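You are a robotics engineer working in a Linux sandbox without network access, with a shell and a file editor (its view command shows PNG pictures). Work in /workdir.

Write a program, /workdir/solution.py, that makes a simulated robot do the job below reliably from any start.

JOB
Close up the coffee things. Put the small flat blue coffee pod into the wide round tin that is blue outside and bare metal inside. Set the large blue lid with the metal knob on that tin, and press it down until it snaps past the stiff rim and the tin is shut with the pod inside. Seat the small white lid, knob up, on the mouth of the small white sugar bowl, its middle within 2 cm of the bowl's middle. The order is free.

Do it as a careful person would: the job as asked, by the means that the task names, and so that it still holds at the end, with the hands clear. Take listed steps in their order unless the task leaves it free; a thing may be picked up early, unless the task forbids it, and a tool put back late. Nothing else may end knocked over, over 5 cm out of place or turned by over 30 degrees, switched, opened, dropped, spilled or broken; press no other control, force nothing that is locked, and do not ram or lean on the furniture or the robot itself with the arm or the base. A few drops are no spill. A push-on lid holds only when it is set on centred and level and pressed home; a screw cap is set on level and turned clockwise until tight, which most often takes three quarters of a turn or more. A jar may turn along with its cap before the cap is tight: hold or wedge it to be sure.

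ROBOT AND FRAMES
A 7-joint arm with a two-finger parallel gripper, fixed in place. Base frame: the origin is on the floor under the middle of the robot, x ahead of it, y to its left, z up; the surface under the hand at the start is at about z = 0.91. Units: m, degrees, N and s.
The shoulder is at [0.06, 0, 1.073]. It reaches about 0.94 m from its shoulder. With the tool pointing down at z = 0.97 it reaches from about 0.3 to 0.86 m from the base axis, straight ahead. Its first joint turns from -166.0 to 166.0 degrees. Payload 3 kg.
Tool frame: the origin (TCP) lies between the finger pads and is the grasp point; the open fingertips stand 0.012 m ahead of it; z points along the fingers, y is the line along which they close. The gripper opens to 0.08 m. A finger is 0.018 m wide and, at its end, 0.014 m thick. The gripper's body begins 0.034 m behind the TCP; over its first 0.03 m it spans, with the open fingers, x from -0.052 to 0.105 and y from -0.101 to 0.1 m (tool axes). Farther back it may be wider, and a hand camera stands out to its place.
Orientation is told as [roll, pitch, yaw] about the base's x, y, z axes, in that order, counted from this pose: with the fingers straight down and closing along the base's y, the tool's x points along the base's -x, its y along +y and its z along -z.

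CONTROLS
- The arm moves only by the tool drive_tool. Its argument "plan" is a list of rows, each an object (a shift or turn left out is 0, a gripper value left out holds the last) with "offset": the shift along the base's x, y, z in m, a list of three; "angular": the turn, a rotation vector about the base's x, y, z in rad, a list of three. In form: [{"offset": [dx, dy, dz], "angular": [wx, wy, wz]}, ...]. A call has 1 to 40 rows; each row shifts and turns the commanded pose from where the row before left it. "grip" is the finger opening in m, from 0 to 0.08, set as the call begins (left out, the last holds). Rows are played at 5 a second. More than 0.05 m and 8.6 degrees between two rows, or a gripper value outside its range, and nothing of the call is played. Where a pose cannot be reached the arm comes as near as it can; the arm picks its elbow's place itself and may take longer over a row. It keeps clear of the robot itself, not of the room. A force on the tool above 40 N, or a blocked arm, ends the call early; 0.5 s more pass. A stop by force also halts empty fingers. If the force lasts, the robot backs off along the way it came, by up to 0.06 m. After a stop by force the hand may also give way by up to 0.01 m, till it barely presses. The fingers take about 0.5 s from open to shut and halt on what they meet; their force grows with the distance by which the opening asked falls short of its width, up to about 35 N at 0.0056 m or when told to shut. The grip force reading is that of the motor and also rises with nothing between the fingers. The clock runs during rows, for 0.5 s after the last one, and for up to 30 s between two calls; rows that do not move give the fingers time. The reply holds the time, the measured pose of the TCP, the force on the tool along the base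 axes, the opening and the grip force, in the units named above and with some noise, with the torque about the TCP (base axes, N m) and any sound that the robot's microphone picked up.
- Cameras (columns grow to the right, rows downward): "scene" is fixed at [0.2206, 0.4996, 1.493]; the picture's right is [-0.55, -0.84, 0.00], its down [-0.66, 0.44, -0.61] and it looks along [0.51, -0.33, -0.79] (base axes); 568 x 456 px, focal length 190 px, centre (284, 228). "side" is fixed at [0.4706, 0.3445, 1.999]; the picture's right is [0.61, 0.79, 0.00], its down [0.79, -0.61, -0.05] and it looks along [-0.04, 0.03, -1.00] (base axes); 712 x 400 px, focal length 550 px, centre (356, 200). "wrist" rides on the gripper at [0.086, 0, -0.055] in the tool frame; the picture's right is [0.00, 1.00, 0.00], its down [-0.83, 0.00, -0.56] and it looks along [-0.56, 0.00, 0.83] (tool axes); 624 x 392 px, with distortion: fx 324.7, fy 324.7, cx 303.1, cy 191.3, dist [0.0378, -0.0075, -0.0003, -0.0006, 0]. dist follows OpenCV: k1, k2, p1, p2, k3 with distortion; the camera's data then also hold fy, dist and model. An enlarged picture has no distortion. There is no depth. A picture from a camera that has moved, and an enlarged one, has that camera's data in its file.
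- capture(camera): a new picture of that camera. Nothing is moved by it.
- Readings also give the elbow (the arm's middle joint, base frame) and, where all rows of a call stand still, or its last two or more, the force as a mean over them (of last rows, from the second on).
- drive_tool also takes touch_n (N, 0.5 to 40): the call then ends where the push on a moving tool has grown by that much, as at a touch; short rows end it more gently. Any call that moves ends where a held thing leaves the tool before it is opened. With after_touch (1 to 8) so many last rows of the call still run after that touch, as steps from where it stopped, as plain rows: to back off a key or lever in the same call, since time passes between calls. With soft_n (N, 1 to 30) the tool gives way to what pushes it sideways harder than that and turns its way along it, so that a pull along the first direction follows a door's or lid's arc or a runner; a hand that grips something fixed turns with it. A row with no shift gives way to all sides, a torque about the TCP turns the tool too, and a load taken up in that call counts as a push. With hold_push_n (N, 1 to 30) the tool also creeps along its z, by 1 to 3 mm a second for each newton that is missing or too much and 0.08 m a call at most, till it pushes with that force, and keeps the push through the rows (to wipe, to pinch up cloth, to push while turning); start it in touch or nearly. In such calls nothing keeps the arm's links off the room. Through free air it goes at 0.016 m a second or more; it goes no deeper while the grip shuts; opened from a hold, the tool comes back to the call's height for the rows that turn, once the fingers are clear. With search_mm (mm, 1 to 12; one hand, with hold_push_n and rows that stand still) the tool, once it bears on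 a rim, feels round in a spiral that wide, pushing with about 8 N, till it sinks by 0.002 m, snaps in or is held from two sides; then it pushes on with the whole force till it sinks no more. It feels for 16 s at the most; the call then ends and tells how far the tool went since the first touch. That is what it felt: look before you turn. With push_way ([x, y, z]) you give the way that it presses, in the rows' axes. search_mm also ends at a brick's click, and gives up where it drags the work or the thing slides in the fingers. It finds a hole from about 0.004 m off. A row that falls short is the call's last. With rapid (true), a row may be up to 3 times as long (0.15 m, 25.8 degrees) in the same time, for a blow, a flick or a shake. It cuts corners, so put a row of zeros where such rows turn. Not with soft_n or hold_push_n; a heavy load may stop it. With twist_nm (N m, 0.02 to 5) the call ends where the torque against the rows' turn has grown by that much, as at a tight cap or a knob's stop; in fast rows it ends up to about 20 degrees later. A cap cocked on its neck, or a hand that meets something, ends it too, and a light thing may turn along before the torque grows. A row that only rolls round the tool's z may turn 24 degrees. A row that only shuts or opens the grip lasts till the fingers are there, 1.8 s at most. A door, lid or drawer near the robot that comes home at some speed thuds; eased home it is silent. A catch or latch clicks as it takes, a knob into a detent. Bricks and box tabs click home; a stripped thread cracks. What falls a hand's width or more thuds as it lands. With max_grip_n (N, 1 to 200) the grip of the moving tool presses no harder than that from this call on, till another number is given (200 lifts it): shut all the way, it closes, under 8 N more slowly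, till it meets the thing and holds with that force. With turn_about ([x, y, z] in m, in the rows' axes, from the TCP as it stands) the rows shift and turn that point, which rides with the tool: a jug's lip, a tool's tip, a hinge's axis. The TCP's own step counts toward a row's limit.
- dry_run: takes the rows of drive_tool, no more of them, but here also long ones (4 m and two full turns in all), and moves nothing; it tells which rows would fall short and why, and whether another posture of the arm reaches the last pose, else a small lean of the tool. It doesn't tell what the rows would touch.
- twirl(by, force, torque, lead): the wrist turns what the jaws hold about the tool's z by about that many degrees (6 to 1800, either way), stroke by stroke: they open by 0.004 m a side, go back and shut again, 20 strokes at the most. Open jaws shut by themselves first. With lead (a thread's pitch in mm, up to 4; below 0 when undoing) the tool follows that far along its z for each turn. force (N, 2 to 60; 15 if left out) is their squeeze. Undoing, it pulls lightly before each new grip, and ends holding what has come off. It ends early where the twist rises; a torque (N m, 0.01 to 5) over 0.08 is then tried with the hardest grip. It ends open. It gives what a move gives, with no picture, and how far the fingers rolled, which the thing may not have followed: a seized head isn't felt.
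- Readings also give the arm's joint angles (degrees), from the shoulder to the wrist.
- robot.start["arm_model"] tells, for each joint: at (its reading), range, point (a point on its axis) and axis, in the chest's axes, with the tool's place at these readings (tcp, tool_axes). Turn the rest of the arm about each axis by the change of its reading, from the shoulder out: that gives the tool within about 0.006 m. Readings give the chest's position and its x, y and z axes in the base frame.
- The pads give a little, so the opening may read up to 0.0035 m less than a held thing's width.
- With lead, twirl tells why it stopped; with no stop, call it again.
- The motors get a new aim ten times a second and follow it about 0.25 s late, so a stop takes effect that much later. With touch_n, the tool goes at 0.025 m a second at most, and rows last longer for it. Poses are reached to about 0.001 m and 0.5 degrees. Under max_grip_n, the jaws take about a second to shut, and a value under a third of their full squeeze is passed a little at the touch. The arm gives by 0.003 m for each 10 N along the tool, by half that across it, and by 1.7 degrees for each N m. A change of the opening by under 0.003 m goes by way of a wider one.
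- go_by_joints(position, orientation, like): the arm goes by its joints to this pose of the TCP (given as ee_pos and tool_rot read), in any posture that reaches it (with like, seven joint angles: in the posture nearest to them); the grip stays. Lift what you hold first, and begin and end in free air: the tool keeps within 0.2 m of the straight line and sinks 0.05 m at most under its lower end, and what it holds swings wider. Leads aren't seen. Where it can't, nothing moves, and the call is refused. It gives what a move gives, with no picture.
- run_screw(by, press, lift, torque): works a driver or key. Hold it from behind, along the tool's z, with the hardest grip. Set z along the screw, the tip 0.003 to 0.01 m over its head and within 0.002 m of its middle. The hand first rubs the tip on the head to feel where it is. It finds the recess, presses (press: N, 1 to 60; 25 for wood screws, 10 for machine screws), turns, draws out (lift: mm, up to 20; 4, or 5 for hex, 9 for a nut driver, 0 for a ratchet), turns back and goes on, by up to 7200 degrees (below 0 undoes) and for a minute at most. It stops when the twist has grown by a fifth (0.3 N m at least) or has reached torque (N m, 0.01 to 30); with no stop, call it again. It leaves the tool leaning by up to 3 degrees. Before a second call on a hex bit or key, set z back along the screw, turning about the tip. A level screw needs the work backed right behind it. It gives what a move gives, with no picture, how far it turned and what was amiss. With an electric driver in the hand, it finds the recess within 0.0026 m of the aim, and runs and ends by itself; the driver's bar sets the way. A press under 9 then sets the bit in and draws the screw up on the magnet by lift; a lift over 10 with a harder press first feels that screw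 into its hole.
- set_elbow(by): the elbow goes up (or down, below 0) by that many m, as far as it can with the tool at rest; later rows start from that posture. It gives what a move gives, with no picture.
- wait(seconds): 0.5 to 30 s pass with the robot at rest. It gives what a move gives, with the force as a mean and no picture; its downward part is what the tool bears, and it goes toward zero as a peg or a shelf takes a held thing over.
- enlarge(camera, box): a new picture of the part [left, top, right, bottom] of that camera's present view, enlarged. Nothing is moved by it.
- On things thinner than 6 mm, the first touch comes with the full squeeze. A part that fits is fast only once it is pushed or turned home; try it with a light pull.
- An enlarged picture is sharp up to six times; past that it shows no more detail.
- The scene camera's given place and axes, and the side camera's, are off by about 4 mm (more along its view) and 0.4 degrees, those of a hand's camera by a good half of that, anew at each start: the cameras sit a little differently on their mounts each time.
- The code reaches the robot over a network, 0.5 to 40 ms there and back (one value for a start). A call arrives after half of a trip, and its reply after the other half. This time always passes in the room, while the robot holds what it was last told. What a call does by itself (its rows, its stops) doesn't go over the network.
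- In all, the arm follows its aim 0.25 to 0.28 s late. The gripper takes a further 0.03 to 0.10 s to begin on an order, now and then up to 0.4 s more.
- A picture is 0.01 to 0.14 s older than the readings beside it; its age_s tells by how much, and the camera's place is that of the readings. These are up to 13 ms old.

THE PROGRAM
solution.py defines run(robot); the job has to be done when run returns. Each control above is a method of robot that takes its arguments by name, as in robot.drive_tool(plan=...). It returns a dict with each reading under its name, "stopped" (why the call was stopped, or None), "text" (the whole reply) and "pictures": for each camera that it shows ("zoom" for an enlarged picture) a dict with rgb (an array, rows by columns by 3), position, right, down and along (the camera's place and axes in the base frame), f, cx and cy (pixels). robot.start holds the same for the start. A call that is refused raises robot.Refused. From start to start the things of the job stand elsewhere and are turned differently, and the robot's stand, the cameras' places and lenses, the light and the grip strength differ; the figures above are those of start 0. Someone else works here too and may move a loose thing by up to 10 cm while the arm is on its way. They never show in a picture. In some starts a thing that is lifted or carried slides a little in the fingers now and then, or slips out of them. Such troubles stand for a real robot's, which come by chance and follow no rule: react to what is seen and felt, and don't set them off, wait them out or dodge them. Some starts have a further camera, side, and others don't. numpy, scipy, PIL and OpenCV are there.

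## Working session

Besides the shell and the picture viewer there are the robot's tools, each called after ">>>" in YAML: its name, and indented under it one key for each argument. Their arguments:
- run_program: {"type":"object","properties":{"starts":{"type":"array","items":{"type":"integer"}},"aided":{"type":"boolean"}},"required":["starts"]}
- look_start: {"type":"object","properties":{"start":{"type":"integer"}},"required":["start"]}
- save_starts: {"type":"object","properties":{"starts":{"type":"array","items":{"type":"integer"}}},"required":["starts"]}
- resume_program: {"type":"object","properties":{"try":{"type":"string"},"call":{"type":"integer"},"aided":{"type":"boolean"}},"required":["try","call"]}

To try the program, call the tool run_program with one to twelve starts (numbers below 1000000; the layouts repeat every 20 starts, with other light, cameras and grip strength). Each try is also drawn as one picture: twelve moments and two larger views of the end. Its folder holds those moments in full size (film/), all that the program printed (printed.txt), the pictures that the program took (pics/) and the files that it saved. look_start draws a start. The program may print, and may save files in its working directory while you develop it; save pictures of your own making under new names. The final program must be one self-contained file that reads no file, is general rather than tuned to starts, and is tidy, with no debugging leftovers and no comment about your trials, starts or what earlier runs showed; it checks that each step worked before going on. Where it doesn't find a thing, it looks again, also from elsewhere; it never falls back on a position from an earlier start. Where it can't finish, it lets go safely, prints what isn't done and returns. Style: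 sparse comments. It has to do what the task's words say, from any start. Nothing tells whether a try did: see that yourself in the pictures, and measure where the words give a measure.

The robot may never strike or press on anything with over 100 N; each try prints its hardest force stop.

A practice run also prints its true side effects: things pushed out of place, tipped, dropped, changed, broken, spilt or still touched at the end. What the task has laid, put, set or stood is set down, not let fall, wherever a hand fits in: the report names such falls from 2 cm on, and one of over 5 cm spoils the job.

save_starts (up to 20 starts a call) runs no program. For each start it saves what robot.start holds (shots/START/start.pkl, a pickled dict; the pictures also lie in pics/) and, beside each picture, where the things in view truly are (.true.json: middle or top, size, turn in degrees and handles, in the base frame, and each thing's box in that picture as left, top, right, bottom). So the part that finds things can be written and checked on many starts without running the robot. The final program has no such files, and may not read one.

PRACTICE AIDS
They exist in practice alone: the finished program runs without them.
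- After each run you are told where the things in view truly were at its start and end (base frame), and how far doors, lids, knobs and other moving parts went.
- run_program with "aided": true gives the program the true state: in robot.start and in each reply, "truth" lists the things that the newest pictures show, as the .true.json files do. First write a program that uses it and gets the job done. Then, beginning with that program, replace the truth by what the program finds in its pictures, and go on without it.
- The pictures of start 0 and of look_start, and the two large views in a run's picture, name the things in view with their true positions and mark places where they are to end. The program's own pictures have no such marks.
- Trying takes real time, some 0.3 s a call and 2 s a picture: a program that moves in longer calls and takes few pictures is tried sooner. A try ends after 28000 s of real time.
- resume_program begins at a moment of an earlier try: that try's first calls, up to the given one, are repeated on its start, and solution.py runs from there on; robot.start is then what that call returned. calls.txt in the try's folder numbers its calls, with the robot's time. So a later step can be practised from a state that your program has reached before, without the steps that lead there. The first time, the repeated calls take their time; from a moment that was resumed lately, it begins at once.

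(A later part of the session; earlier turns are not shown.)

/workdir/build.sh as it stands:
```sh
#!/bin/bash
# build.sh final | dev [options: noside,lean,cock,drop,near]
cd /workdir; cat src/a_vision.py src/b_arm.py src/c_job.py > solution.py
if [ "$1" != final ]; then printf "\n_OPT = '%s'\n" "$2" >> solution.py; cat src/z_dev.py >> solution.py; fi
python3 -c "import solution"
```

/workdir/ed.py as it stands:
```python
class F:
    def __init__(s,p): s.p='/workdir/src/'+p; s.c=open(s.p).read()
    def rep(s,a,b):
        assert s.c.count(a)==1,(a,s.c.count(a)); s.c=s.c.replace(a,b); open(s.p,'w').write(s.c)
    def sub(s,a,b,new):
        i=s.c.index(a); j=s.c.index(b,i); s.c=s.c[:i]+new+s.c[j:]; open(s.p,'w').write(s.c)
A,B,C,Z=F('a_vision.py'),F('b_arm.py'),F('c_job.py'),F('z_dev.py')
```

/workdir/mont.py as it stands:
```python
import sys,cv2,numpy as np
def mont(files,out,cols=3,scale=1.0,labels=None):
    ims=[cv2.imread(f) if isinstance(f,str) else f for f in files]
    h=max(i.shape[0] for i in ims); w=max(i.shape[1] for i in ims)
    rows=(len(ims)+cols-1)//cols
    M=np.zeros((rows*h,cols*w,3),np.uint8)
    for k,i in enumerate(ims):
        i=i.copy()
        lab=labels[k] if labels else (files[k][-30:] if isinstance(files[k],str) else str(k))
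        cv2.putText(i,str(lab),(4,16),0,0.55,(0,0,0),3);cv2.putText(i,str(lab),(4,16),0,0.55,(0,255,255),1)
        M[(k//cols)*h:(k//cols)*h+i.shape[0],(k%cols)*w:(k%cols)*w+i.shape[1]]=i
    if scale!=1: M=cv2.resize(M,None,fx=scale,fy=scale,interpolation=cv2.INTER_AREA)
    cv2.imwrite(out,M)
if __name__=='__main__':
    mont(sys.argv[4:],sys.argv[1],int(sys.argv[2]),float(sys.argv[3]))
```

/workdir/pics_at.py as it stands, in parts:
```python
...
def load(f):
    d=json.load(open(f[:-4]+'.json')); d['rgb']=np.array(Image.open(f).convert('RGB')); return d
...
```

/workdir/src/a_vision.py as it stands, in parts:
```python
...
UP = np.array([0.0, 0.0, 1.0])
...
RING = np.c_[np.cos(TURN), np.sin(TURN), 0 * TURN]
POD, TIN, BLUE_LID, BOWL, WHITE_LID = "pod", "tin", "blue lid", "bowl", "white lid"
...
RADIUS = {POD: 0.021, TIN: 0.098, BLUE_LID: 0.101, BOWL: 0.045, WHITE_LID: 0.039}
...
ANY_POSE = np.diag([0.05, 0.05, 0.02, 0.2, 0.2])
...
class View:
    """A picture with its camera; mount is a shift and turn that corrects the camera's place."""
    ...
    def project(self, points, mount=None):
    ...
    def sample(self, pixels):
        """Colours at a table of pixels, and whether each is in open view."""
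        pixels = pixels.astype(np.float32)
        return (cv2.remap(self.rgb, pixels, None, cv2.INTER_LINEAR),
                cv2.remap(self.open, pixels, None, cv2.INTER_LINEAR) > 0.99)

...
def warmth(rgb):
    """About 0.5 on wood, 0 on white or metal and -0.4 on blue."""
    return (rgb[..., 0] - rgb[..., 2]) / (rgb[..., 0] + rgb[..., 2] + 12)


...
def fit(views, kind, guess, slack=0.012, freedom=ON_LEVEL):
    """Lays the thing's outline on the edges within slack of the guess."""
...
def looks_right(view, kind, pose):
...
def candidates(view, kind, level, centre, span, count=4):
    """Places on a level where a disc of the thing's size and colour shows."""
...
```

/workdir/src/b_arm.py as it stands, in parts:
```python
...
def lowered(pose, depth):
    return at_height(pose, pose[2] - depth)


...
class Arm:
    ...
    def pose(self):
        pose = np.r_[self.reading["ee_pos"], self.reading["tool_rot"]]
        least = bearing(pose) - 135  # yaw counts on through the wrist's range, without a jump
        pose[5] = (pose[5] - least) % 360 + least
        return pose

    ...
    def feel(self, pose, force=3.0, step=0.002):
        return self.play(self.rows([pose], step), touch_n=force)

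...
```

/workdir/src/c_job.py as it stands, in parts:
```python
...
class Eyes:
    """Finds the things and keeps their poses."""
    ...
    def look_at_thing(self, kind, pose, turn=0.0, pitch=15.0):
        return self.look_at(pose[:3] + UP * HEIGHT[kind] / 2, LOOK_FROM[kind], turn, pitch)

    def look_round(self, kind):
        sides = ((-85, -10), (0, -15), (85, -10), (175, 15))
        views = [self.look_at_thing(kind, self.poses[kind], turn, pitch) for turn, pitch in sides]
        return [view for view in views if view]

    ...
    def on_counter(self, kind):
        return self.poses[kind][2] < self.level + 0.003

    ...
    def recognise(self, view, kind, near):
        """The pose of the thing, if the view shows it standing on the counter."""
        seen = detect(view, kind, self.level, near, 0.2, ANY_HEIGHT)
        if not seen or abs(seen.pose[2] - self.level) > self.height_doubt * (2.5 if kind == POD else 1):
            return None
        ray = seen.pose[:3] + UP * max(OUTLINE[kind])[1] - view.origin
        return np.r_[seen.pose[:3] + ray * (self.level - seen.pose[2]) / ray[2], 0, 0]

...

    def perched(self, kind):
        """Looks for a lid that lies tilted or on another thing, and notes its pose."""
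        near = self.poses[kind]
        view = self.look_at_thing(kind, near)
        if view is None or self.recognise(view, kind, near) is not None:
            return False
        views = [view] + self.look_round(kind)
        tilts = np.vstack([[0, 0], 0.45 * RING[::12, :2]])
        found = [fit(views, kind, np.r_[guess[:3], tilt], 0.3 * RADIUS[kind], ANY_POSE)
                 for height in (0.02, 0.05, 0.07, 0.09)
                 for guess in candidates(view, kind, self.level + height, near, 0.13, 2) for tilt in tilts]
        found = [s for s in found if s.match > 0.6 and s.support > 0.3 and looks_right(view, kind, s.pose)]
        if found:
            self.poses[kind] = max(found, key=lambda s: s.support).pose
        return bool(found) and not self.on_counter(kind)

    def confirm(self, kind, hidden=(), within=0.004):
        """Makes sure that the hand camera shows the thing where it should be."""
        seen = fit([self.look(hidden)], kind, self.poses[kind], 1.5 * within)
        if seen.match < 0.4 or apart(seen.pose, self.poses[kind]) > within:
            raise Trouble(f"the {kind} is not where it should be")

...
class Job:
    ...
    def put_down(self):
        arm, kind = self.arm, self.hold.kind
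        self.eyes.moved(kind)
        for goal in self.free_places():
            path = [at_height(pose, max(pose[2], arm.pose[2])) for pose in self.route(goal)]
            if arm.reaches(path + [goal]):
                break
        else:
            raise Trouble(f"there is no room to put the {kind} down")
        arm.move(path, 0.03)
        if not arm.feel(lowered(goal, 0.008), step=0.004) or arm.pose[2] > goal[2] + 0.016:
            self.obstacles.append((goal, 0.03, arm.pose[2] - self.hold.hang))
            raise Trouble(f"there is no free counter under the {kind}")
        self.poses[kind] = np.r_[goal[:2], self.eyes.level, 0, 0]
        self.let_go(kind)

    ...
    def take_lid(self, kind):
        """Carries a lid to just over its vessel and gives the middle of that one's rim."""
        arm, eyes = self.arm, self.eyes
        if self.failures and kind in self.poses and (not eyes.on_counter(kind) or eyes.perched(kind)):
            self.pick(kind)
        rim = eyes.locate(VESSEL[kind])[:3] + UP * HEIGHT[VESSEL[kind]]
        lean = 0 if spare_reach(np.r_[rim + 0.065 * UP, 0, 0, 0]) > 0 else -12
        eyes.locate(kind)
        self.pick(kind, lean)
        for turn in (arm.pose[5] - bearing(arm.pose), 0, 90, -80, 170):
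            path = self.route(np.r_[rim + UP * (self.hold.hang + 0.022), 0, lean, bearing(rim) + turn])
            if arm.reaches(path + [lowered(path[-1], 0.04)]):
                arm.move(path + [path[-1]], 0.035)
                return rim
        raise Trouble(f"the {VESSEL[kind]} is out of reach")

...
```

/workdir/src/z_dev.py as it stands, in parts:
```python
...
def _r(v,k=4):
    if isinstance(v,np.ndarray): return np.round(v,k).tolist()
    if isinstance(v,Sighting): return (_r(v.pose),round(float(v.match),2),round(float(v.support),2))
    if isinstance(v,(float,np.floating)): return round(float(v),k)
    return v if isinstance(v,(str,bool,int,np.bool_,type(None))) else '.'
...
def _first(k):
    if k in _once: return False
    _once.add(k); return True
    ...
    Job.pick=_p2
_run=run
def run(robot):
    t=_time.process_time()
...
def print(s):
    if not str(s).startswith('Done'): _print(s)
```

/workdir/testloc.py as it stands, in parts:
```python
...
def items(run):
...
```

```bash
cd /workdir && cat > cast.py <<'E'
import pickle,glob,json,os
exec(open('src/a_vision.py').read())
R={}
for s in sorted(map(int,os.listdir('shots'))):
    d=pickle.load(open(f'shots/{s}/start.pkl','rb'));T={}
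    for f in glob.glob(f'shots/{s}/pics/*.true.json'):
        for t in json.load(open(f))['things']: T[t['name']]=np.array(t['centre'])
    for c,p in d['pictures'].items():
        v=View(p)
        def med(n,r,dz):
            if n not in T: return np.nan
            rgb,seen=v.sample(v.project(np.array([RING*r+T[n]+UP*dz])))
            return np.median(warmth(rgb[seen])) if seen.sum()>30 else np.nan
        R.setdefault(c,[]).append((s,med('sugar bowl lid',0.06,-0.018),med('sugar bowl lid',0.028,-0.005),med('lid',0.06,0),med('biscuit tin',0.06,0.04),p['f']))
for c,r in R.items():
    r=np.array(r)
    for i,n in enumerate(('wood','white','blue','metal','f'),1):
        ok=~np.isnan(r[:,i]); x=r[ok][np.argsort(r[ok,i])]
        if len(x): print(c,n,len(x),[(int(a[0]),round(a[i],2)) for a in x[:3].tolist()],round(float(np.median(x[:,i])),2),[(int(a[0]),round(a[i],2)) for a in x[-4:].tolist()])
E
python3 cast.py; python3 testdet.py | cut -c1-260
```

```text
scene wood 100 [(121, 0.26), (1041, 0.28), (1003, 0.32)] 0.4 [(1037, 0.47), (1032, 0.47), (1021, 0.48), (1046, 0.49)]
scene white 100 [(1003, -0.03), (139, -0.02), (18, -0.02)] 0.03 [(128, 0.09), (1, 0.09), (3, 0.1), (1042, 0.1)]
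scene blue 20 [(139, -0.38), (7, -0.37), (1056, -0.35)] -0.31 [(134, -0.27), (10, -0.27), (1002, -0.26), (1013, -0.23)]
scene metal 100 [(126, -0.03), (1003, -0.03), (129, -0.02)] 0.05 [(1042, 0.11), (1, 0.11), (1043, 0.12), (136, 0.12)]
scene f 100 [(0, 190.3), (7, 190.3), (1001, 190.3)] 242.2 [(1010, 291.2), (1024, 293.6), (133, 294.9), (1032, 295.2)]
wrist wood 97 [(1044, 0.07), (136, 0.15), (128, 0.16)] 0.42 [(1022, 0.49), (1039, 0.5), (6, 0.5), (1, 0.51)]
wrist white 97 [(1056, -0.04), (1059, -0.04), (1007, -0.03)] 0.03 [(1, 0.1), (1055, 0.1), (136, 0.11), (128, 0.11)]
wrist blue 20 [(1056, -0.4), (1014, -0.39), (1008, -0.39)] -0.33 [(124, -0.3), (134, -0.29), (10, -0.29), (138, -0.28)]
wrist metal 70 [(1059, -0.03), (1003, -0.02), (135, -0.02)] 0.05 [(1050, 0.11), (1043, 0.12), (1055, 0.12), (138, 0.13)]
wrist f 100 [(0, 324.7), (1, 324.7), (2, 324.7)] 324.7 [(1056, 324.7), (1057, 324.7), (1058, 324.7), (1059, 324.7)]
side wood 100 [(1006, 0.28), (121, 0.28), (137, 0.29)] 0.38 [(1033, 0.44), (1049, 0.44), (131, 0.45), (1039, 0.47)]
side white 100 [(1006, -0.02), (135, -0.02), (1003, -0.02)] 0.03 [(0, 0.06), (1055, 0.08), (1049, 0.09), (131, 0.1)]
side blue 20 [(139, -0.36), (1030, -0.35), (1040, -0.35)] -0.32 [(1002, -0.26), (1021, -0.26), (14, -0.15), (1014, -0.15)]
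side metal 100 [(1008, -0.01), (1034, -0.01), (8, -0.01)] 0.05 [(136, 0.11), (1055, 0.12), (1002, 0.12), (131, 0.14)]
side f 100 [(1032, 346.1), (124, 355.8), (1012, 356.6)] 485.55 [(1042, 549.5), (1041, 549.5), (1030, 549.5), (1057, 549.5)]
('scene', 'blue lid') err 0.007 0.018 match [0.88 0.99 1.  ] miss [] wrong []
('scene', 'bowl') err 0.005 0.018 match [0.69 0.78 0.95] miss [18, 125, 137, 1026, 1029, 1053] wrong []
('scene', 'pod') err 0.005 0.023 match [0.82 1.   1.  ] miss [16, 128, 1011, 1022, 1030] wrong [(17, [0.79, 0.19], 0.72), (1058, [0.46, 0.69], 0.78)]
('scene', 'tin') err 0.005 0.023 match [0.64 0.81 1.  ] miss [2, 130, 133, 135, 137, 1010, 1014, 1018, 1026, 1027, 1032, 1033, 1037, 1038, 1053, 1057] wrong [(1058, [-0.09, 0.73], 0.57)]
('scene', 'white lid') err 0.006 0.021 match [0.8  0.94 1.  ] miss [] wrong []
('side', 'blue lid') err 0.004 0.007 match [0.96 1.   1.  ] miss [] wrong []
('side', 'bowl') err 0.004 0.008 match [0.68 0.84 0.96] miss [] wrong []
('side', 'pod') err 0.004 0.009 match [1. 1. 1.] miss [2, 124, 1026, 1045, 1046, 1053] wrong []
('side', 'tin') err 0.004 0.008 match [0.65 0.97 1.  ] miss [] wrong []
('side', 'white lid') err 0.004 0.008 match [0.74 0.88 1.  ] miss [] wrong []
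0.2713324999809265
```

```bash
cd /workdir && python3 mont.py /tmp/m.png 3 0.7 shots/1044/pics/000_wrist.png shots/136/pics/000_wrist.png shots/128/pics/000_wrist.png shots/121/pics/000_scene.png shots/1006/pics/000_side.png shots/1058/pics/000_scene.png
```

```text
(no output)
```

View /tmp/m.png

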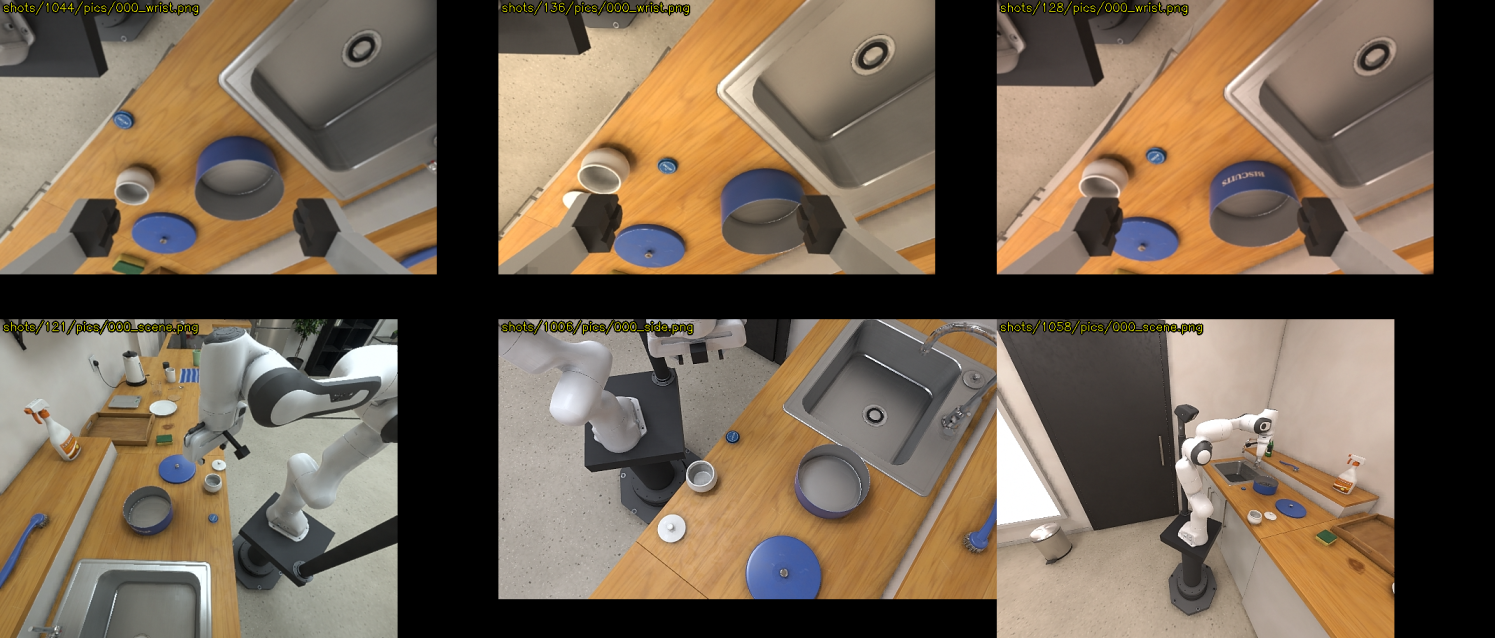

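```bash
cd /workdir && python3 - <<'E'
from ed import *
Z.rep("_run=run\n","""if 'blind' in _OPT:
    _pk1=Job.pick; _loc=Eyes.locate; _mv=Eyes.moved; _B={'n':0,'on':False}
    def _loc2(self,k):
        p=_loc(self,k)
        if k==TIN and POD not in self.poses and self.height_doubt<0.01 and _first('b'):
            rs=np.random.RandomState(int(p[0]*1e6)%99991); a=rs.uniform(0,6.28); d=rs.uniform(0.03,0.1)*np.array([np.cos(a),np.sin(a)])
            p[:2]+=d; _L.append(f'* MISHAP tin believed off by {_r(d)}'); _B['on']=True
        elif k==TIN: _B['on']=False
        return p
    Eyes.locate=_loc2
    Eyes.moved=lambda self,k: [] if _B['on'] else _mv(self,k)
_run=run
""")
E
./build.sh dev blind
```

```text
(no output)
```

>>> run_program:
  starts: [56,57,58,59,60,62]
  aided: true

```text
start 56: the program ran to its end; ended at 233 s after 249 calls; force stops 0; side effects: none; picture: runs/025_start56/film.png
truly, at the start (base frame, m): decaf pod middle [0.348, 0.427, 0.915], turned 42.0 degrees; biscuit tin middle [0.453, 0.642, 0.952], turned 152.0 degrees; sugar bowl lid middle [0.462, 0.209, 0.928], turned 61.0 degrees; sugar bowl middle [0.329, 0.312, 0.942], turned -28.0 degrees
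truly, at the end (base frame, m): decaf pod middle [0.413, 0.674, 0.919], turned 38.0 degrees; biscuit tin middle [0.451, 0.642, 0.952], turned 152.0 degrees; sugar bowl lid middle [0.329, 0.312, 0.986], turned 79.0 degrees; sugar bowl middle [0.329, 0.312, 0.942], turned -28.0 degrees; lid middle [0.451, 0.642, 0.997], turned -139.0 degrees
truly, parts that move: tap spout turns from 0 (shut) to 60 (open) degrees: 0 at the start, 0 to 0 on the way, 0 at the end; tap lever turns from 0 (shut) to 40 (open) degrees: -0 at the start, -0 to -0 on the way, -0 at the end
Setback: the blue lid does not go on the tin
Setback: it slipped out of the fingers

start 57: the program ran to its end; ended at 210 s after 215 calls; force stops 0; side effects: none; picture: runs/025_start57/film.png
truly, at the start (base frame, m): decaf pod middle [0.118, 0.459, 0.915], turned -71.0 degrees; biscuit tin middle [0.418, 0.652, 0.952], turned 69.0 degrees; sugar bowl lid middle [0.353, 0.224, 0.928], turned -148.0 degrees; sugar bowl middle [0.3, 0.383, 0.942], turned 44.0 degrees
truly, at the end (base frame, m): decaf pod middle [0.38, 0.682, 0.919], turned -64.0 degrees; biscuit tin middle [0.419, 0.653, 0.952], turned 69.0 degrees; sugar bowl lid middle [0.301, 0.383, 0.986], turned -128.0 degrees; sugar bowl middle [0.3, 0.383, 0.942], turned 44.0 degrees; lid middle [0.419, 0.653, 0.997], turned -100.0 degrees
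truly, parts that move: tap spout turns from 0 (shut) to 60 (open) degrees: 0 at the start, 0 to 0 on the way, 0 at the end; tap lever turns from 0 (shut) to 40 (open) degrees: -0 at the start, -0 to -0 on the way, -0 at the end
Setback: the hand met something on its way to the pod
Setback: the blue lid does not go on the tin

start 58: the program ran to its end; ended at 212 s after 227 calls; force stops 0; side effects: none; picture: runs/025_start58/film.png
truly, at the start (base frame, m): decaf pod middle [0.231, 0.531, 0.915], turned -50.0 degrees; biscuit tin middle [0.392, 0.621, 0.952], turned -160.0 degrees; sugar bowl lid middle [0.477, 0.271, 0.928], turned -43.0 degrees; sugar bowl middle [0.386, 0.168, 0.942], turned 158.0 degrees
truly, at the end (base frame, m): decaf pod middle [0.333, 0.673, 0.919], turned -71.0 degrees; biscuit tin middle [0.371, 0.648, 0.952], turned -160.0 degrees; sugar bowl lid middle [0.386, 0.169, 0.986], turned -53.0 degrees; sugar bowl middle [0.386, 0.168, 0.942], turned 158.0 degrees; sponge middle [0.778, 0.226, 0.926]
truly, parts that move: tap spout turns from 0 (shut) to 60 (open) degrees: 0 at the start, 0 to 0 on the way, 0 at the end; tap lever turns from 0 (shut) to 40 (open) degrees: -0 at the start, -0 to -0 on the way, -0 at the end
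Setback: the blue lid does not go on the tin
Freeing the hand: there is no free counter under the blue lid
Setback: the white lid is not where it should be

start 59: the program ran to its end; ended at 244 s after 223 calls; force stops 0; side effects: none; picture: runs/025_start59/film.png
truly, at the start (base frame, m): decaf pod middle [0.119, 0.536, 0.915], turned -168.0 degrees; biscuit tin middle [0.324, 0.624, 0.952], turned 17.0 degrees; sugar bowl lid middle [0.472, 0.293, 0.928], turned -53.0 degrees; sugar bowl middle [0.18, 0.444, 0.942], turned -72.0 degrees
truly, at the end (base frame, m): decaf pod middle [0.282, 0.651, 0.919], turned 65.0 degrees; biscuit tin middle [0.324, 0.626, 0.952], turned 17.0 degrees; sugar bowl lid middle [0.18, 0.444, 0.986], turned -17.0 degrees; sugar bowl middle [0.18, 0.444, 0.942], turned -72.0 degrees; lid middle [0.324, 0.626, 0.997], turned -53.0 degrees
truly, parts that move: tap lever turns from 0 (shut) to 40 (open) degrees: -0 at the start, -0 to -0 on the way, -0 at the end; tap spout turns from 0 (shut) to 60 (open) degrees: 0 at the start, 0 to 0 on the way, 0 at the end
Setback: the blue lid has not snapped shut
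Setback: the hand met something on its way to the blue lid
Setback: the hand met something on its way to the blue lid
Setback: the hand met something on its way to the blue lid
Setback: the hand met something on its way to the blue lid
Setback: the hand met something on its way to the blue lid
Setback: the blue lid lay badly and is put down for a better grip

start 60: the program ran to its end; ended at 207 s after 228 calls; force stops 0; side effects: none; picture: runs/025_start60/film.png
truly, at the start (base frame, m): decaf pod middle [0.338, 0.314, 0.915], turned 38.0 degrees; biscuit tin middle [0.416, 0.594, 0.952], turned 74.0 degrees; sugar bowl lid middle [0.479, 0.3, 0.928], turned -130.0 degrees; sugar bowl middle [0.378, 0.2, 0.942], turned 160.0 degrees
truly, at the end (base frame, m): decaf pod middle [0.378, 0.623, 0.919], turned 109.0 degrees; biscuit tin middle [0.417, 0.595, 0.952], turned 74.0 degrees; sugar bowl lid middle [0.378, 0.199, 0.986], turned -140.0 degrees; sugar bowl middle [0.378, 0.2, 0.942], turned 160.0 degrees; lid middle [0.417, 0.595, 0.998], turned -102.0 degrees; sponge middle [0.778, 0.226, 0.926]
truly, parts that move: spray bottle trigger turns from 0 (shut) to 20 (open) degrees: -0 at the start, -0 to -0 on the way, -0 at the end; tap lever turns from 0 (shut) to 40 (open) degrees: -0 at the start, -0 to -0 on the way, -0 at the end; tap spout turns from 0 (shut) to 60 (open) degrees: 0 at the start, 0 to 0 on the way, 0 at the end
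Setback: the blue lid does not go on the tin
Setback: the white lid is not where it should be

start 62: the program ran to its end; ended at 234 s after 247 calls; force stops 0; side effects: none; picture: runs/025_start62/film.png
truly, at the start (base frame, m): decaf pod middle [0.278, 0.269, 0.915], turned 10.0 degrees; biscuit tin middle [0.329, 0.608, 0.952], turned -42.0 degrees; sugar bowl lid middle [0.488, 0.166, 0.928], turned 107.0 degrees; sugar bowl middle [0.308, 0.373, 0.942], turned -141.0 degrees
truly, at the end (base frame, m): decaf pod middle [0.289, 0.631, 0.919], turned -24.0 degrees; biscuit tin middle [0.329, 0.608, 0.952], turned -42.0 degrees; sugar bowl lid middle [0.308, 0.372, 0.986], turned 153.0 degrees; sugar bowl middle [0.308, 0.373, 0.942], turned -141.0 degrees; lid middle [0.329, 0.608, 0.997], turned -92.0 degrees
truly, parts that move: tap spout turns from 0 (shut) to 60 (open) degrees: 0 at the start, 0 to 0 on the way, 0 at the end; sink unit cupboard door turns from 0 (shut) to 94 (open) degrees: 0 at the start, 0 to 0 on the way, 0 at the end; tap lever turns from 0 (shut) to 40 (open) degrees: -0 at the start, -0 to -0 on the way, -0 at the end
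Setback: the blue lid does not go on the tin
Freeing the hand: there is no free counter under the blue lid
Freeing the hand: there is no free counter under the blue lid
Freeing the hand: there is no free counter under the blue lid
Setback: the fingers missed the blue lid
Setback: the white lid is not where it should be
```

```bash
cd /workdir && echo 57; grep -B7 -A14 "pick.*met something" runs/025_start57/log.txt | grep -v capture | cut -c1-170; for s in 58 59 62; do echo == $s; sed -n '/MISHAP/,/shut_tin\[\] -> None/p' runs/025_start$s/log.txt | grep -E '^\*' | grep -vE "confirm\[|shut_tin.*TROUBLE|recover" | cut -c1-140; done
```

```text
57
  33 drive n9 {'grip': 0.08} t36.4 [0.1233,0.484,1.0656] [-0.2,14.9,76.0] F0.5 g0.0802 J[90,-1,-8,118,1,78,6] 
* t36.4 locate['pod'] -> [0.1182,0.4592,0.9096,0.0,0.0] err[0.2,0.2,-0.4] tilt 0.0/0
  36 drive n5 {'grip': 0.062} t38.0 [0.1182,0.4584,0.9927] [0.1,-0.1,75.3] F-0.2 g0.062 J[94,-9,-11,141,-2,48,9] 
* t38.0 confirm['pod'] -> None 
  38 drive n14 {'touch_n': 5} t41.6 [0.1188,0.4593,0.932] [-0.1,0.1,75.6] F1.0 g0.0621 J[93,-2,-10,144,0,38,8] {'stopped in row 14': "the force on the tool changed by as 
* t41.6 pick['pod'] TROUBLE the hand met something on its way to the pod
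* t41.6 stow_pod[] TROUBLE the hand met something on its way to the pod
  39 drive n4  t43.0 [0.1182,0.459,1.0449] [0.1,0.0,75.6] F0.4 g0.0621 J[91,-13,-8,137,-2,56,9] 
* t43.0 recover[] -> None 
  41 drive n9 {'grip': 0.08} t45.4 [0.3767,0.586,1.1871] [-0.1,-5.1,57.4] F0.3 g0.0801 J[78,17,-20,81,6,78,1] 
* t45.4 locate['tin'] -> [0.4186,0.6534,0.9096,0.0,0.0] err[0.6,1.4,0.1] tilt 0.0/0
* t45.4 tin_floor[] -> . [0. 0.]
  45 drive n9 {'grip': 0.08} t47.9 [0.1241,0.4802,1.0659] [0.0,15.2,75.6] F0.9 g0.0801 J[88,-2,-7,119,2,78,6] 
  48 drive n3 {'grip': 0.08} t49.1 [0.1603,0.4464,1.0656] [0.0,15.1,70.2] F-0.2 g0.0801 J[85,-6,-8,124,1,77,6] 
* t49.1 locate['pod'] -> [0.1529,0.4228,0.9096,0.0,0.0] err[-0.1,-0.2,-0.4] tilt 0.0/0
  51 drive n12 {'grip': 0.062} t52.2 [0.1535,0.4239,0.9917] [0.0,0.0,30.0] F0.6 g0.062 J[84,-13,-6,146,-2,47,49] 
== 58
* MISHAP tin believed off by [-0.0658, 0.0431]
* t59.7 locate['blue lid'] -> [0.5983,0.4346,0.9098,0.0,0.0] err[0.3,-0.4,-0.2] tilt 0.0/0
* t67.5 lid_slide[] -> 0.001 blue lid err[0.1,0.9,-1.1] tilt 0.4/0
* t68.6 pick['blue lid'] -> None 
* t73.0 lid_slide[] -> 0.0069 blue lid err[-0.3,0.9,-3.8] tilt 0.2/2
* t76.4 lid_slide[] -> 0.007 blue lid err[-0.1,0.4,-4.3] tilt 0.2/2
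* t77.2 lid_slide[] -> 0.0072 blue lid err[-0.3,0.8,-4.1] tilt 0.4/2
* t82.9 lid_slide[] -> 0.0074 blue lid err[-0.5,0.8,-4.2] tilt 0.3/3
* t83.6 lid_slide[] -> 0.0075 blue lid err[-0.1,0.7,-4.3] tilt 0.2/3
* t87.7 lid_slide[] -> 0.0076 blue lid err[-0.2,0.5,-5.0] tilt 0.4/3
* t88.5 lid_slide[] -> 0.0077 blue lid err[-0.3,0.6,-4.3] tilt 0.4/2
* t92.0 lid_slide[] -> 0.0081 blue lid err[-0.3,0.4,-4.7] tilt 0.2/3
* t92.8 lid_slide[] -> 0.0 blue lid err[-0.4,0.5,3.0] tilt 0.2/3
* t97.9 lid_slide[] -> 0.0081 blue lid err[-0.4,0.8,-4.7] tilt 0.2/3
* t98.6 lid_slide[] -> 0.0 blue lid err[-0.6,0.8,3.3] tilt 0.1/3
* t103.8 lid_slide[] -> 0.0085 blue lid err[-0.4,0.5,-5.2] tilt 0.1/3
* t104.5 lid_slide[] -> 0.0083 blue lid err[-0.5,0.6,-5.7] tilt 0.1/3
* t110.9 lid_slide[] -> 0.0084 blue lid err[-0.4,0.7,-5.1] tilt 0.2/3
* t111.6 lower_lid[] TROUBLE the blue lid does not go on the tin
* t117.5 put_down[] TROUBLE there is no free counter under the blue lid
* t125.8 let_go['blue lid'] -> None [([0.567,0.451,0.927],0),([0.37,0.647,0.952],0)]
* t125.8 put_down[] -> None 
* t128.2 perched['blue lid'] -> False [0.5668,0.4523,0.9098,0.0,0.0]err[-0.2,1.3,-0.2] tilt 0.0/0
* t131.8 locate['tin'] -> [0.3706,0.6468,0.9098,0.0,0.0] err[0.6,-0.2,0.3] tilt 0.0/0
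* t134.3 locate['blue lid'] -> [0.5673,0.4509,0.9098,0.0,0.0] err[0.3,-0.1,-0.2] tilt 0.0/0
* t142.1 lid_slide[] -> -0.0005 blue lid err[0.1,0.1,0.3] tilt 0.5/0
* t143.2 pick['blue lid'] -> None 
* t146.9 lid_slide[] -> 0.0 blue lid err[0.5,-0.7,2.1] tilt 0.4/6
* t155.3 lid_slide[] -> 0.0 blue lid err[0.3,-0.1,1.4] tilt 0.5/3
* t155.3 lower_lid[] -> None 
* t158.2 let_go['blue lid'] -> None [([0.371,0.647,0.997],0),([0.371,0.648,0.952],0)]
* t163.4 press['blue lid'] -> 0.0005 
* t165.2 check_lid['blue lid'] -> None [([0.371,0.647,0.997],0),([0.371,0.648,0.952],0)]
* t165.2 shut_tin[] -> None 
== 59
* MISHAP tin believed off by [0.0464, -0.0536]
* t68.2 locate['blue lid'] -> [0.5486,0.4828,0.9102,0.0,0.0] err[-0.4,-1.2,0.2] tilt 0.0/0
* t78.6 lid_slide[] -> -0.0003 blue lid err[-0.1,-1.0,0.5] tilt 0.1/0
* t79.7 pick['blue lid'] -> None 
* t82.7 lid_slide[] -> 0.0001 blue lid err[0.4,-0.0,-0.1] tilt 0.4/0
* t90.2 lid_slide[] -> 0.0 blue lid err[2.3,-2.5,0.6] tilt 0.3/11
* t90.9 lid_slide[] -> 0.0 blue lid err[2.3,-2.5,-0.1] tilt 0.1/11
* t94.4 lid_slide[] -> 0.0 blue lid err[2.5,-1.9,-0.2] tilt 0.4/11
* t94.4 lower_lid[] -> None 
* t97.1 let_go['blue lid'] -> None [([0.375,0.573,1.003],13),([0.324,0.624,0.952],0)]
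* t101.1 press['blue lid'] -> 0.0071 
* t105.9 press['blue lid'] -> 0.0068 
* t113.3 pick['blue lid'] TROUBLE the hand met something on its way to the blue lid
* t118.8 pick['blue lid'] TROUBLE the hand met something on its way to the blue lid
* t125.6 pick['blue lid'] TROUBLE the hand met something on its way to the blue lid
* t132.9 pick['blue lid'] TROUBLE the hand met something on its way to the blue lid
* t141.6 pick['blue lid'] TROUBLE the hand met something on its way to the blue lid
* t157.2 lid_slide[] -> 0.0 blue lid err[1.0,-1.2,-4.8] tilt 1.5/13
* t158.2 pick['blue lid'] TROUBLE the blue lid lay badly and is put down for a better grip
* t168.8 let_go['blue lid'] -> None [([0.567,0.463,0.927],0),([0.324,0.626,0.952],0)]
* t168.8 put_down[] -> None 
* t172.1 perched['blue lid'] -> False [0.5669,0.4636,0.9102,0.0,0.0]err[-0.1,0.6,0.2] tilt 0.0/0
* t175.3 locate['tin'] -> [0.3239,0.6247,0.9102,0.0,0.0] err[-0.1,-1.3,0.7] tilt 0.0/0
* t177.7 locate['blue lid'] -> [0.5669,0.4621,0.9102,0.0,0.0] err[-0.1,-0.9,0.2] tilt 0.0/0
* t186.6 lid_slide[] -> 0.0003 blue lid err[-0.7,-0.3,-0.2] tilt 0.1/0
* t187.7 pick['blue lid'] -> None 
* t191.4 lid_slide[] -> -0.0001 blue lid err[-0.5,-0.9,-0.1] tilt 0.0/0
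* t200.3 lid_slide[] -> -0.0002 blue lid err[-0.7,-0.4,0.6] tilt 0.0/0
* t200.3 lower_lid[] -> None 
* t202.8 let_go['blue lid'] -> None [([0.324,0.625,0.997],0),([0.324,0.625,0.952],0)]
* t208.1 press['blue lid'] -> 0.0002 
* t209.8 check_lid['blue lid'] -> None [([0.324,0.626,0.997],0),([0.324,0.626,0.952],0)]
* t209.8 shut_tin[] -> None 
== 62
* MISHAP tin believed off by [-0.064, -0.0235]
* t65.4 locate['blue lid'] -> [0.5746,0.3335,0.9103,0.0,0.0] err[1.6,0.5,0.3] tilt 0.0/0
* t73.4 lid_slide[] -> -0.0005 blue lid err[0.7,0.5,0.8] tilt 0.3/0
* t74.5 pick['blue lid'] -> None 
* t79.1 lid_slide[] -> 0.0 blue lid err[1.8,0.3,1.8] tilt 0.1/9
* t81.2 lid_slide[] -> 0.0 blue lid err[3.0,1.0,2.0] tilt 0.2/8
* t83.8 lid_slide[] -> 0.0 blue lid err[2.3,1.2,1.4] tilt 0.0/8
* t87.3 lid_slide[] -> 0.0 blue lid err[2.3,2.2,2.3] tilt 0.3/8
* t88.0 lid_slide[] -> 0.0 blue lid err[2.4,2.1,1.5] tilt 0.2/8
* t95.3 lid_slide[] -> 0.0 blue lid err[2.3,2.2,1.8] tilt 0.5/8
* t96.1 lid_slide[] -> 0.0 blue lid err[2.7,1.4,1.5] tilt 0.4/8
* t100.1 lid_slide[] -> 0.0 blue lid err[2.7,1.8,1.3] tilt 0.3/8
* t100.8 lid_slide[] -> 0.0 blue lid err[2.2,2.0,1.7] tilt 0.4/8
* t107.8 lid_slide[] -> 0.0 blue lid err[1.9,2.3,1.7] tilt 0.3/8
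* t108.5 lid_slide[] -> 0.0 blue lid err[2.3,1.9,1.9] tilt 0.1/8
* t112.0 lid_slide[] -> 0.0 blue lid err[2.2,2.2,1.9] tilt 0.5/8
* t112.7 lower_lid[] TROUBLE the blue lid does not go on the tin
* t118.5 put_down[] TROUBLE there is no free counter under the blue lid
* t125.6 put_down[] TROUBLE there is no free counter under the blue lid
* t132.0 put_down[] TROUBLE there is no free counter under the blue lid
* t134.4 let_go['blue lid'] -> None [([0.329,0.208,0.927],0),([0.328,0.607,0.952],0)]
* t146.9 let_go['blue lid'] -> None [([0.329,0.208,0.927],0),([0.328,0.607,0.952],0)]
* t146.9 pick['blue lid'] TROUBLE the fingers missed the blue lid
* t149.2 perched['blue lid'] -> False [0.3314,0.2072,0.9103,0.0,0.0]err[2.4,-0.8,0.3] tilt 0.0/0
* t153.9 locate['tin'] -> [0.3293,0.6071,0.9103,0.0,0.0] err[1.3,0.1,0.8] tilt 0.0/0
* t156.7 locate['blue lid'] -> [0.3298,0.2085,0.9103,0.0,0.0] err[0.8,0.5,0.3] tilt 0.0/0
* t166.1 lid_slide[] -> -0.0002 blue lid err[1.0,0.9,0.5] tilt 0.5/0
* t167.2 pick['blue lid'] -> None 
* t171.6 lid_slide[] -> 0.0001 blue lid err[0.4,0.9,0.5] tilt 0.5/1
* t176.7 lid_slide[] -> -0.0 blue lid err[1.1,1.3,0.6] tilt 0.2/0
* t176.7 lower_lid[] -> None 
* t179.2 let_go['blue lid'] -> None [([0.329,0.608,0.997],0),([0.329,0.608,0.952],0)]
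* t184.6 press['blue lid'] -> 0.0001 
* t186.3 check_lid['blue lid'] -> None [([0.329,0.608,0.997],0),([0.329,0.608,0.952],0)]
* t186.3 shut_tin[] -> None 
```

```bash
cd /workdir && python3 - <<'E'
from ed import *
C.sub("    def perched(self, kind):","    def confirm(self, kind",'''    def perched(self, kind):
        """Looks whether a lid lies tilted or on another thing, and notes its pose."""
        near = self.poses[kind]
        view = self.look_at_thing(kind, near)
        flat = view and self.recognise(view, kind, near)
        if flat is not None:
            self.poses[kind] = flat
        elif view:
            views = [view] + self.look_round(kind)
            tilts = np.vstack([[0, 0], 0.45 * RING[::12, :2]])
            found = [fit(views, kind, np.r_[guess[:3], tilt], 0.3 * RADIUS[kind], ANY_POSE)
                     for height in (0.02, 0.05, 0.07, 0.09)
                     for guess in candidates(view, kind, self.level + height, near, 0.13, 2) for tilt in tilts]
            found = [s for s in found if s.match > 0.6 and s.support > 0.3 and looks_right(view, kind, s.pose)]
            if found:
                self.poses[kind] = max(found, key=lambda s: s.support).pose
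        return not self.on_counter(kind)

''')
C.rep("if self.failures and kind in self.poses and (not eyes.on_counter(kind) or eyes.perched(kind)):","if self.failures and kind in self.poses and eyes.perched(kind):")
C.rep("""        if not arm.feel(lowered(goal, 0.008), step=0.004) or arm.pose[2] > goal[2] + 0.016:
""","""        if not arm.feel(lowered(goal, 0.008), step=0.004) or arm.pose[2] - goal[2] > 0.012 + 0.15 * RADIUS[kind]:
""")
E
./build.sh dev cock
```

```text
(no output)
```

>>> run_program:
  starts: [61,63,64,65,66,67]
  aided: true

```text
start 61: the program ran to its end; ended at 204 s after 198 calls; force stops 0; side effects: none; picture: runs/026_start61/film.png
truly, at the start (base frame, m): decaf pod middle [0.255, 0.347, 0.915], turned 109.0 degrees; biscuit tin middle [0.461, 0.535, 0.952], turned -149.0 degrees; sugar bowl lid middle [0.452, 0.094, 0.928], turned 31.0 degrees; sugar bowl middle [0.375, 0.228, 0.942], turned 13.0 degrees; lid middle [0.588, 0.277, 0.927], turned -135.0 degrees
truly, at the end (base frame, m): decaf pod middle [0.428, 0.567, 0.919], turned 53.0 degrees; biscuit tin middle [0.462, 0.535, 0.952], turned -149.0 degrees; sugar bowl lid middle [0.375, 0.226, 0.986], turned -32.0 degrees; sugar bowl middle [0.375, 0.227, 0.942], turned 12.0 degrees; lid middle [0.462, 0.535, 0.999], turned -111.0 degrees; sponge middle [0.813, 0.191, 0.926]
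truly, parts that move: tap lever turns from 0 (shut) to 40 (open) degrees: -0 at the start, -0 to -0 on the way, -0 at the end
Setback: the white lid stands proud of its seat
Setback: the white lid lay badly and is put down for a better grip

start 63: the program ran to its end; ended at 203 s after 193 calls; force stops 0; side effects: none; picture: runs/026_start63/film.png
truly, at the start (base frame, m): decaf pod middle [0.375, 0.706, 0.915], turned 136.0 degrees; biscuit tin middle [0.45, 0.561, 0.952], turned -130.0 degrees; sugar bowl lid middle [0.467, 0.148, 0.928], turned 98.0 degrees; sugar bowl middle [0.506, 0.332, 0.942], turned 162.0 degrees
truly, at the end (base frame, m): decaf pod middle [0.415, 0.592, 0.919], turned -166.0 degrees; biscuit tin middle [0.451, 0.561, 0.952], turned -130.0 degrees; sugar bowl lid middle [0.505, 0.331, 0.986], turned -100.0 degrees; sugar bowl middle [0.505, 0.331, 0.942], turned 162.0 degrees; lid middle [0.451, 0.561, 0.998], turned -117.0 degrees; sponge middle [0.778, 0.226, 0.926]
truly, parts that move: spray bottle trigger turns from 0 (shut) to 20 (open) degrees: -0 at the start, -0 to -0 on the way, -0 at the end; tap lever turns from 0 (shut) to 40 (open) degrees: -0 at the start, -0 to -0 on the way, -0 at the end; tap spout turns from 0 (shut) to 60 (open) degrees: 0 at the start, 0 to 0 on the way, 0 at the end
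Setback: the white lid stands proud of its seat
Setback: the white lid lay badly and is put down for a better grip

start 64: the program ran to its end; ended at 307 s after 294 calls; force stops 1, the hardest at 40 N; side effects: none; picture: runs/026_start64/film.png
truly, at the start (base frame, m): decaf pod middle [0.192, 0.328, 0.915], turned 46.0 degrees; biscuit tin middle [0.332, 0.577, 0.952], turned 131.0 degrees; sugar bowl lid middle [0.514, 0.162, 0.928], turned -65.0 degrees; sugar bowl middle [0.356, 0.331, 0.942], turned -18.0 degrees; lid middle [0.608, 0.368, 0.927], turned -135.0 degrees
truly, at the end (base frame, m): decaf pod middle [0.292, 0.604, 0.919], turned 35.0 degrees; biscuit tin middle [0.333, 0.578, 0.952], turned 131.0 degrees; sugar bowl lid middle [0.356, 0.331, 0.986], turned -42.0 degrees; sugar bowl middle [0.356, 0.331, 0.942], turned -18.0 degrees; lid middle [0.333, 0.578, 0.997], turned -116.0 degrees
truly, parts that move: tap lever turns from 0 (shut) to 40 (open) degrees: -0 at the start, -0 to -0 on the way, -0 at the end; tap spout turns from 0 (shut) to 60 (open) degrees: 0 at the start, 0 to 0 on the way, 0 at the end
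Setback: stopped in row 8: the force on the tool passed its limit at 40 N (the readings are from after the stop); the commanded pose is now the measured one
Setback: the blue lid has not snapped shut
Setback: the blue lid lay badly and is put down for a better grip
Setback: the white lid stands proud of its seat
Setback: the white lid lay badly and is put down for a better grip
Setback: the white lid is not where it should be

start 65: the program ran to its end; ended at 200 s after 196 calls; force stops 0; side effects: none; picture: runs/026_start65/film.png
truly, at the start (base frame, m): decaf pod middle [0.493, 0.274, 0.915], turned -127.0 degrees; biscuit tin middle [0.76, 0.195, 0.952], turned 86.0 degrees; sugar bowl lid middle [0.586, -0.125, 0.928], turned 1.0 degrees; sugar bowl middle [0.558, 0.158, 0.942], turned 118.0 degrees
truly, at the end (base frame, m): decaf pod middle [0.75, 0.238, 0.919], turned -112.0 degrees; biscuit tin middle [0.759, 0.195, 0.952], turned 86.0 degrees; sugar bowl lid middle [0.558, 0.159, 0.986], turned 99.0 degrees; sugar bowl middle [0.558, 0.158, 0.942], turned 118.0 degrees; lid middle [0.759, 0.195, 0.998], turned -163.0 degrees
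truly, parts that move: spray bottle trigger turns from 0 (shut) to 20 (open) degrees: -0 at the start, -0 to -0 on the way, -0 at the end; tap lever turns from 0 (shut) to 40 (open) degrees: -0 at the start, -0 to -0 on the way, -0 at the end; tap spout turns from 0 (shut) to 60 (open) degrees: 0 at the start, 0 to 0 on the way, 0 at the end
Setback: the white lid stands proud of its seat
Setback: the white lid lay badly and is put down for a better grip

start 66: the program ran to its end; ended at 211 s after 187 calls; force stops 0; side effects: none; picture: runs/026_start66/film.png
truly, at the start (base frame, m): decaf pod middle [0.215, 0.392, 0.915], turned -26.0 degrees; biscuit tin middle [0.414, 0.644, 0.952], turned -32.0 degrees; sugar bowl lid middle [0.467, 0.185, 0.928], turned -34.0 degrees; sugar bowl middle [0.339, 0.286, 0.942], turned -43.0 degrees
truly, at the end (base frame, m): decaf pod middle [0.375, 0.674, 0.919], turned -82.0 degrees; biscuit tin middle [0.414, 0.645, 0.952], turned -32.0 degrees; sugar bowl lid middle [0.341, 0.286, 0.986], turned 153.0 degrees; sugar bowl middle [0.34, 0.286, 0.942], turned -43.0 degrees; lid middle [0.414, 0.645, 0.998], turned -114.0 degrees
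truly, parts that move: tap spout turns from 0 (shut) to 60 (open) degrees: 0 at the start, 0 to 0 on the way, 0 at the end; tap lever turns from 0 (shut) to 40 (open) degrees: -0 at the start, -0 to -0 on the way, -0 at the end
Setback: the white lid stands proud of its seat
Setback: the white lid lay badly and is put down for a better grip

start 67: the program ran to its end; ended at 202 s after 201 calls; force stops 0; side effects: none; picture: runs/026_start67/film.png
truly, at the start (base frame, m): decaf pod middle [0.19, 0.421, 0.915], turned 109.0 degrees; biscuit tin middle [0.344, 0.551, 0.952], turned 47.0 degrees; sugar bowl lid middle [0.561, 0.144, 0.928], turned 153.0 degrees; sugar bowl middle [0.326, 0.299, 0.942], turned 63.0 degrees
truly, at the end (base frame, m): decaf pod middle [0.304, 0.576, 0.919], turned 79.0 degrees; biscuit tin middle [0.344, 0.549, 0.952], turned 47.0 degrees; sugar bowl lid middle [0.327, 0.299, 0.986], turned 179.0 degrees; sugar bowl middle [0.326, 0.299, 0.942], turned 64.0 degrees; lid middle [0.344, 0.549, 0.997], turned -105.0 degrees
truly, parts that move: tap spout turns from 0 (shut) to 60 (open) degrees: 0 at the start, 0 to 0 on the way, 0 at the end; tap lever turns from 0 (shut) to 40 (open) degrees: -0 at the start, -0 to -0 on the way, -0 at the end
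Setback: the white lid stands proud of its seat
Setback: the white lid lay badly and is put down for a better grip
```

```bash
cd /workdir && grep -B14 -A22 -m1 "passed its limit" runs/026_start64/log.txt | cut -c1-210
```

```text
  32 capture 
* t36.8 locate['tin'] -> [0.3315,0.5769,0.9101,0.0,0.0] err[-0.5,-0.1,0.6] tilt 0.0/0
  35 drive n9 {'grip': 0.08} t39.4 [0.2011,0.351,1.0664] [0.4,15.0,60.4] F-0.3 g0.0801 J[43,-22,22,138,9,77,-1] 
  36 capture 
* t39.4 locate['pod'] -> [0.1918,0.3283,0.9101,0.0,0.0] err[-0.2,0.3,0.1] tilt 0.0/0
  38 drive n7 {'grip': 0.062} t41.4 [0.1908,0.3298,0.9934] [-0.4,0.2,49.7] F-0.8 g0.0622 J[44,-31,25,159,16,51,6] 
  39 capture 
* t41.4 confirm['pod'] -> None 
  40 drive n14 {'touch_n': 5} t44.9 [0.1943,0.3268,0.9269] [0.2,-0.2,49.3] F0.9 g0.0622 J[43,-21,28,163,16,36,7] 
  41 drive n1  t45.6 [0.1924,0.328,0.928] [0.2,-0.2,49.3] F-0.6 g0.0622 J[43,-21,28,163,16,37,7] 
  42 enlarge 
  43 enlarge 
  44 capture 
* t45.6 confirm['pod'] -> None 
  45 drive n12 {'touch_n': 3.0} t47.8 [0.1924,0.3276,0.9225] [0.1,-0.2,49.8] F0.6 g0.0618 J[43,-20,28,163,16,36,7] {'stops so far': '1,the hardest at 40 N','stopped in row 8': 'the force on the tool passed its 
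* t47.8 pick['pod'] TROUBLE stopped in row 8: the force on the tool passed its limit at 40 N (the readings are from after the stop); the commanded pose is now the measured one
* t47.8 stow_pod[] TROUBLE stopped in row 8: the force on the tool passed its limit at 40 N (the readings are from after the stop); the commanded pose is now the measured one
  46 drive n5  t49.3 [0.1928,0.3279,1.0461] [0.2,-0.2,49.7] F0.3 g0.062 J[44,-36,22,154,15,60,6] {'stops so far': '1,the hardest at 40 N'}
* t49.3 recover[] -> None 
  48 drive n9 {'grip': 0.08} t51.8 [0.3352,0.582,1.1995] [-0.2,15.1,60.3] F0.4 g0.08 J[50,35,26,49,-12,113,10] {'stops so far': '1,the hardest at 40 N'}
  49 capture 
* t51.8 locate['tin'] -> [0.3317,0.5771,0.9101,0.0,0.0] err[-0.3,0.1,0.6] tilt 0.0/0
* t51.8 tin_floor[] -> . [0. 0.]
  52 drive n9 {'grip': 0.08} t54.4 [0.2005,0.3488,1.0659] [0.3,15.0,59.5] F-0.7 g0.08 J[39,-23,26,138,11,78,-2] {'stops so far': '1,the hardest at 40 N'}
  53 capture 
* t54.4 locate['pod'] -> [0.1922,0.3281,0.9101,0.0,0.0] err[0.2,0.1,0.1] tilt 0.0/0
  55 drive n7 {'grip': 0.062} t56.5 [0.194,0.3271,0.9944] [-0.4,0.2,49.8] F-0.8 g0.062 J[40,-32,29,159,18,52,4] {'stops so far': '1,the hardest at 40 N'}
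  56 capture 
* t56.5 confirm['pod'] -> None 
  57 drive n14 {'touch_n': 5} t59.9 [0.1924,0.3293,0.9258] [0.1,-0.1,49.8] F0.1 g0.062 J[39,-21,32,163,19,37,5] {'stops so far': '1,the hardest at 40 N'}
  58 drive n1  t60.6 [0.1928,0.3285,0.9273] [0.1,-0.2,49.8] F-0.8 g0.062 J[40,-22,32,163,19,37,5] {'stops so far': '1,the hardest at 40 N'}
  59 enlarge 
  60 enlarge 
  61 capture 
* t60.6 confirm['pod'] -> None 
  62 drive n11 {'touch_n': 3.0} t63.0 [0.1921,0.328,0.9223] [0.1,-0.2,49.8] F0.3 g0.062 J[39,-21,32,163,19,36,5] {'stops so far': '1,the hardest at 40 N','stopped in row 8': "the force on the tool changed by as
  63 drive n1  t63.8 [0.1923,0.3281,0.9233] [0.1,-0.1,49.8] F-0.2 g0.062 J[40,-21,32,163,19,36,5] {'stops so far': '1,the hardest at 40 N'}
```

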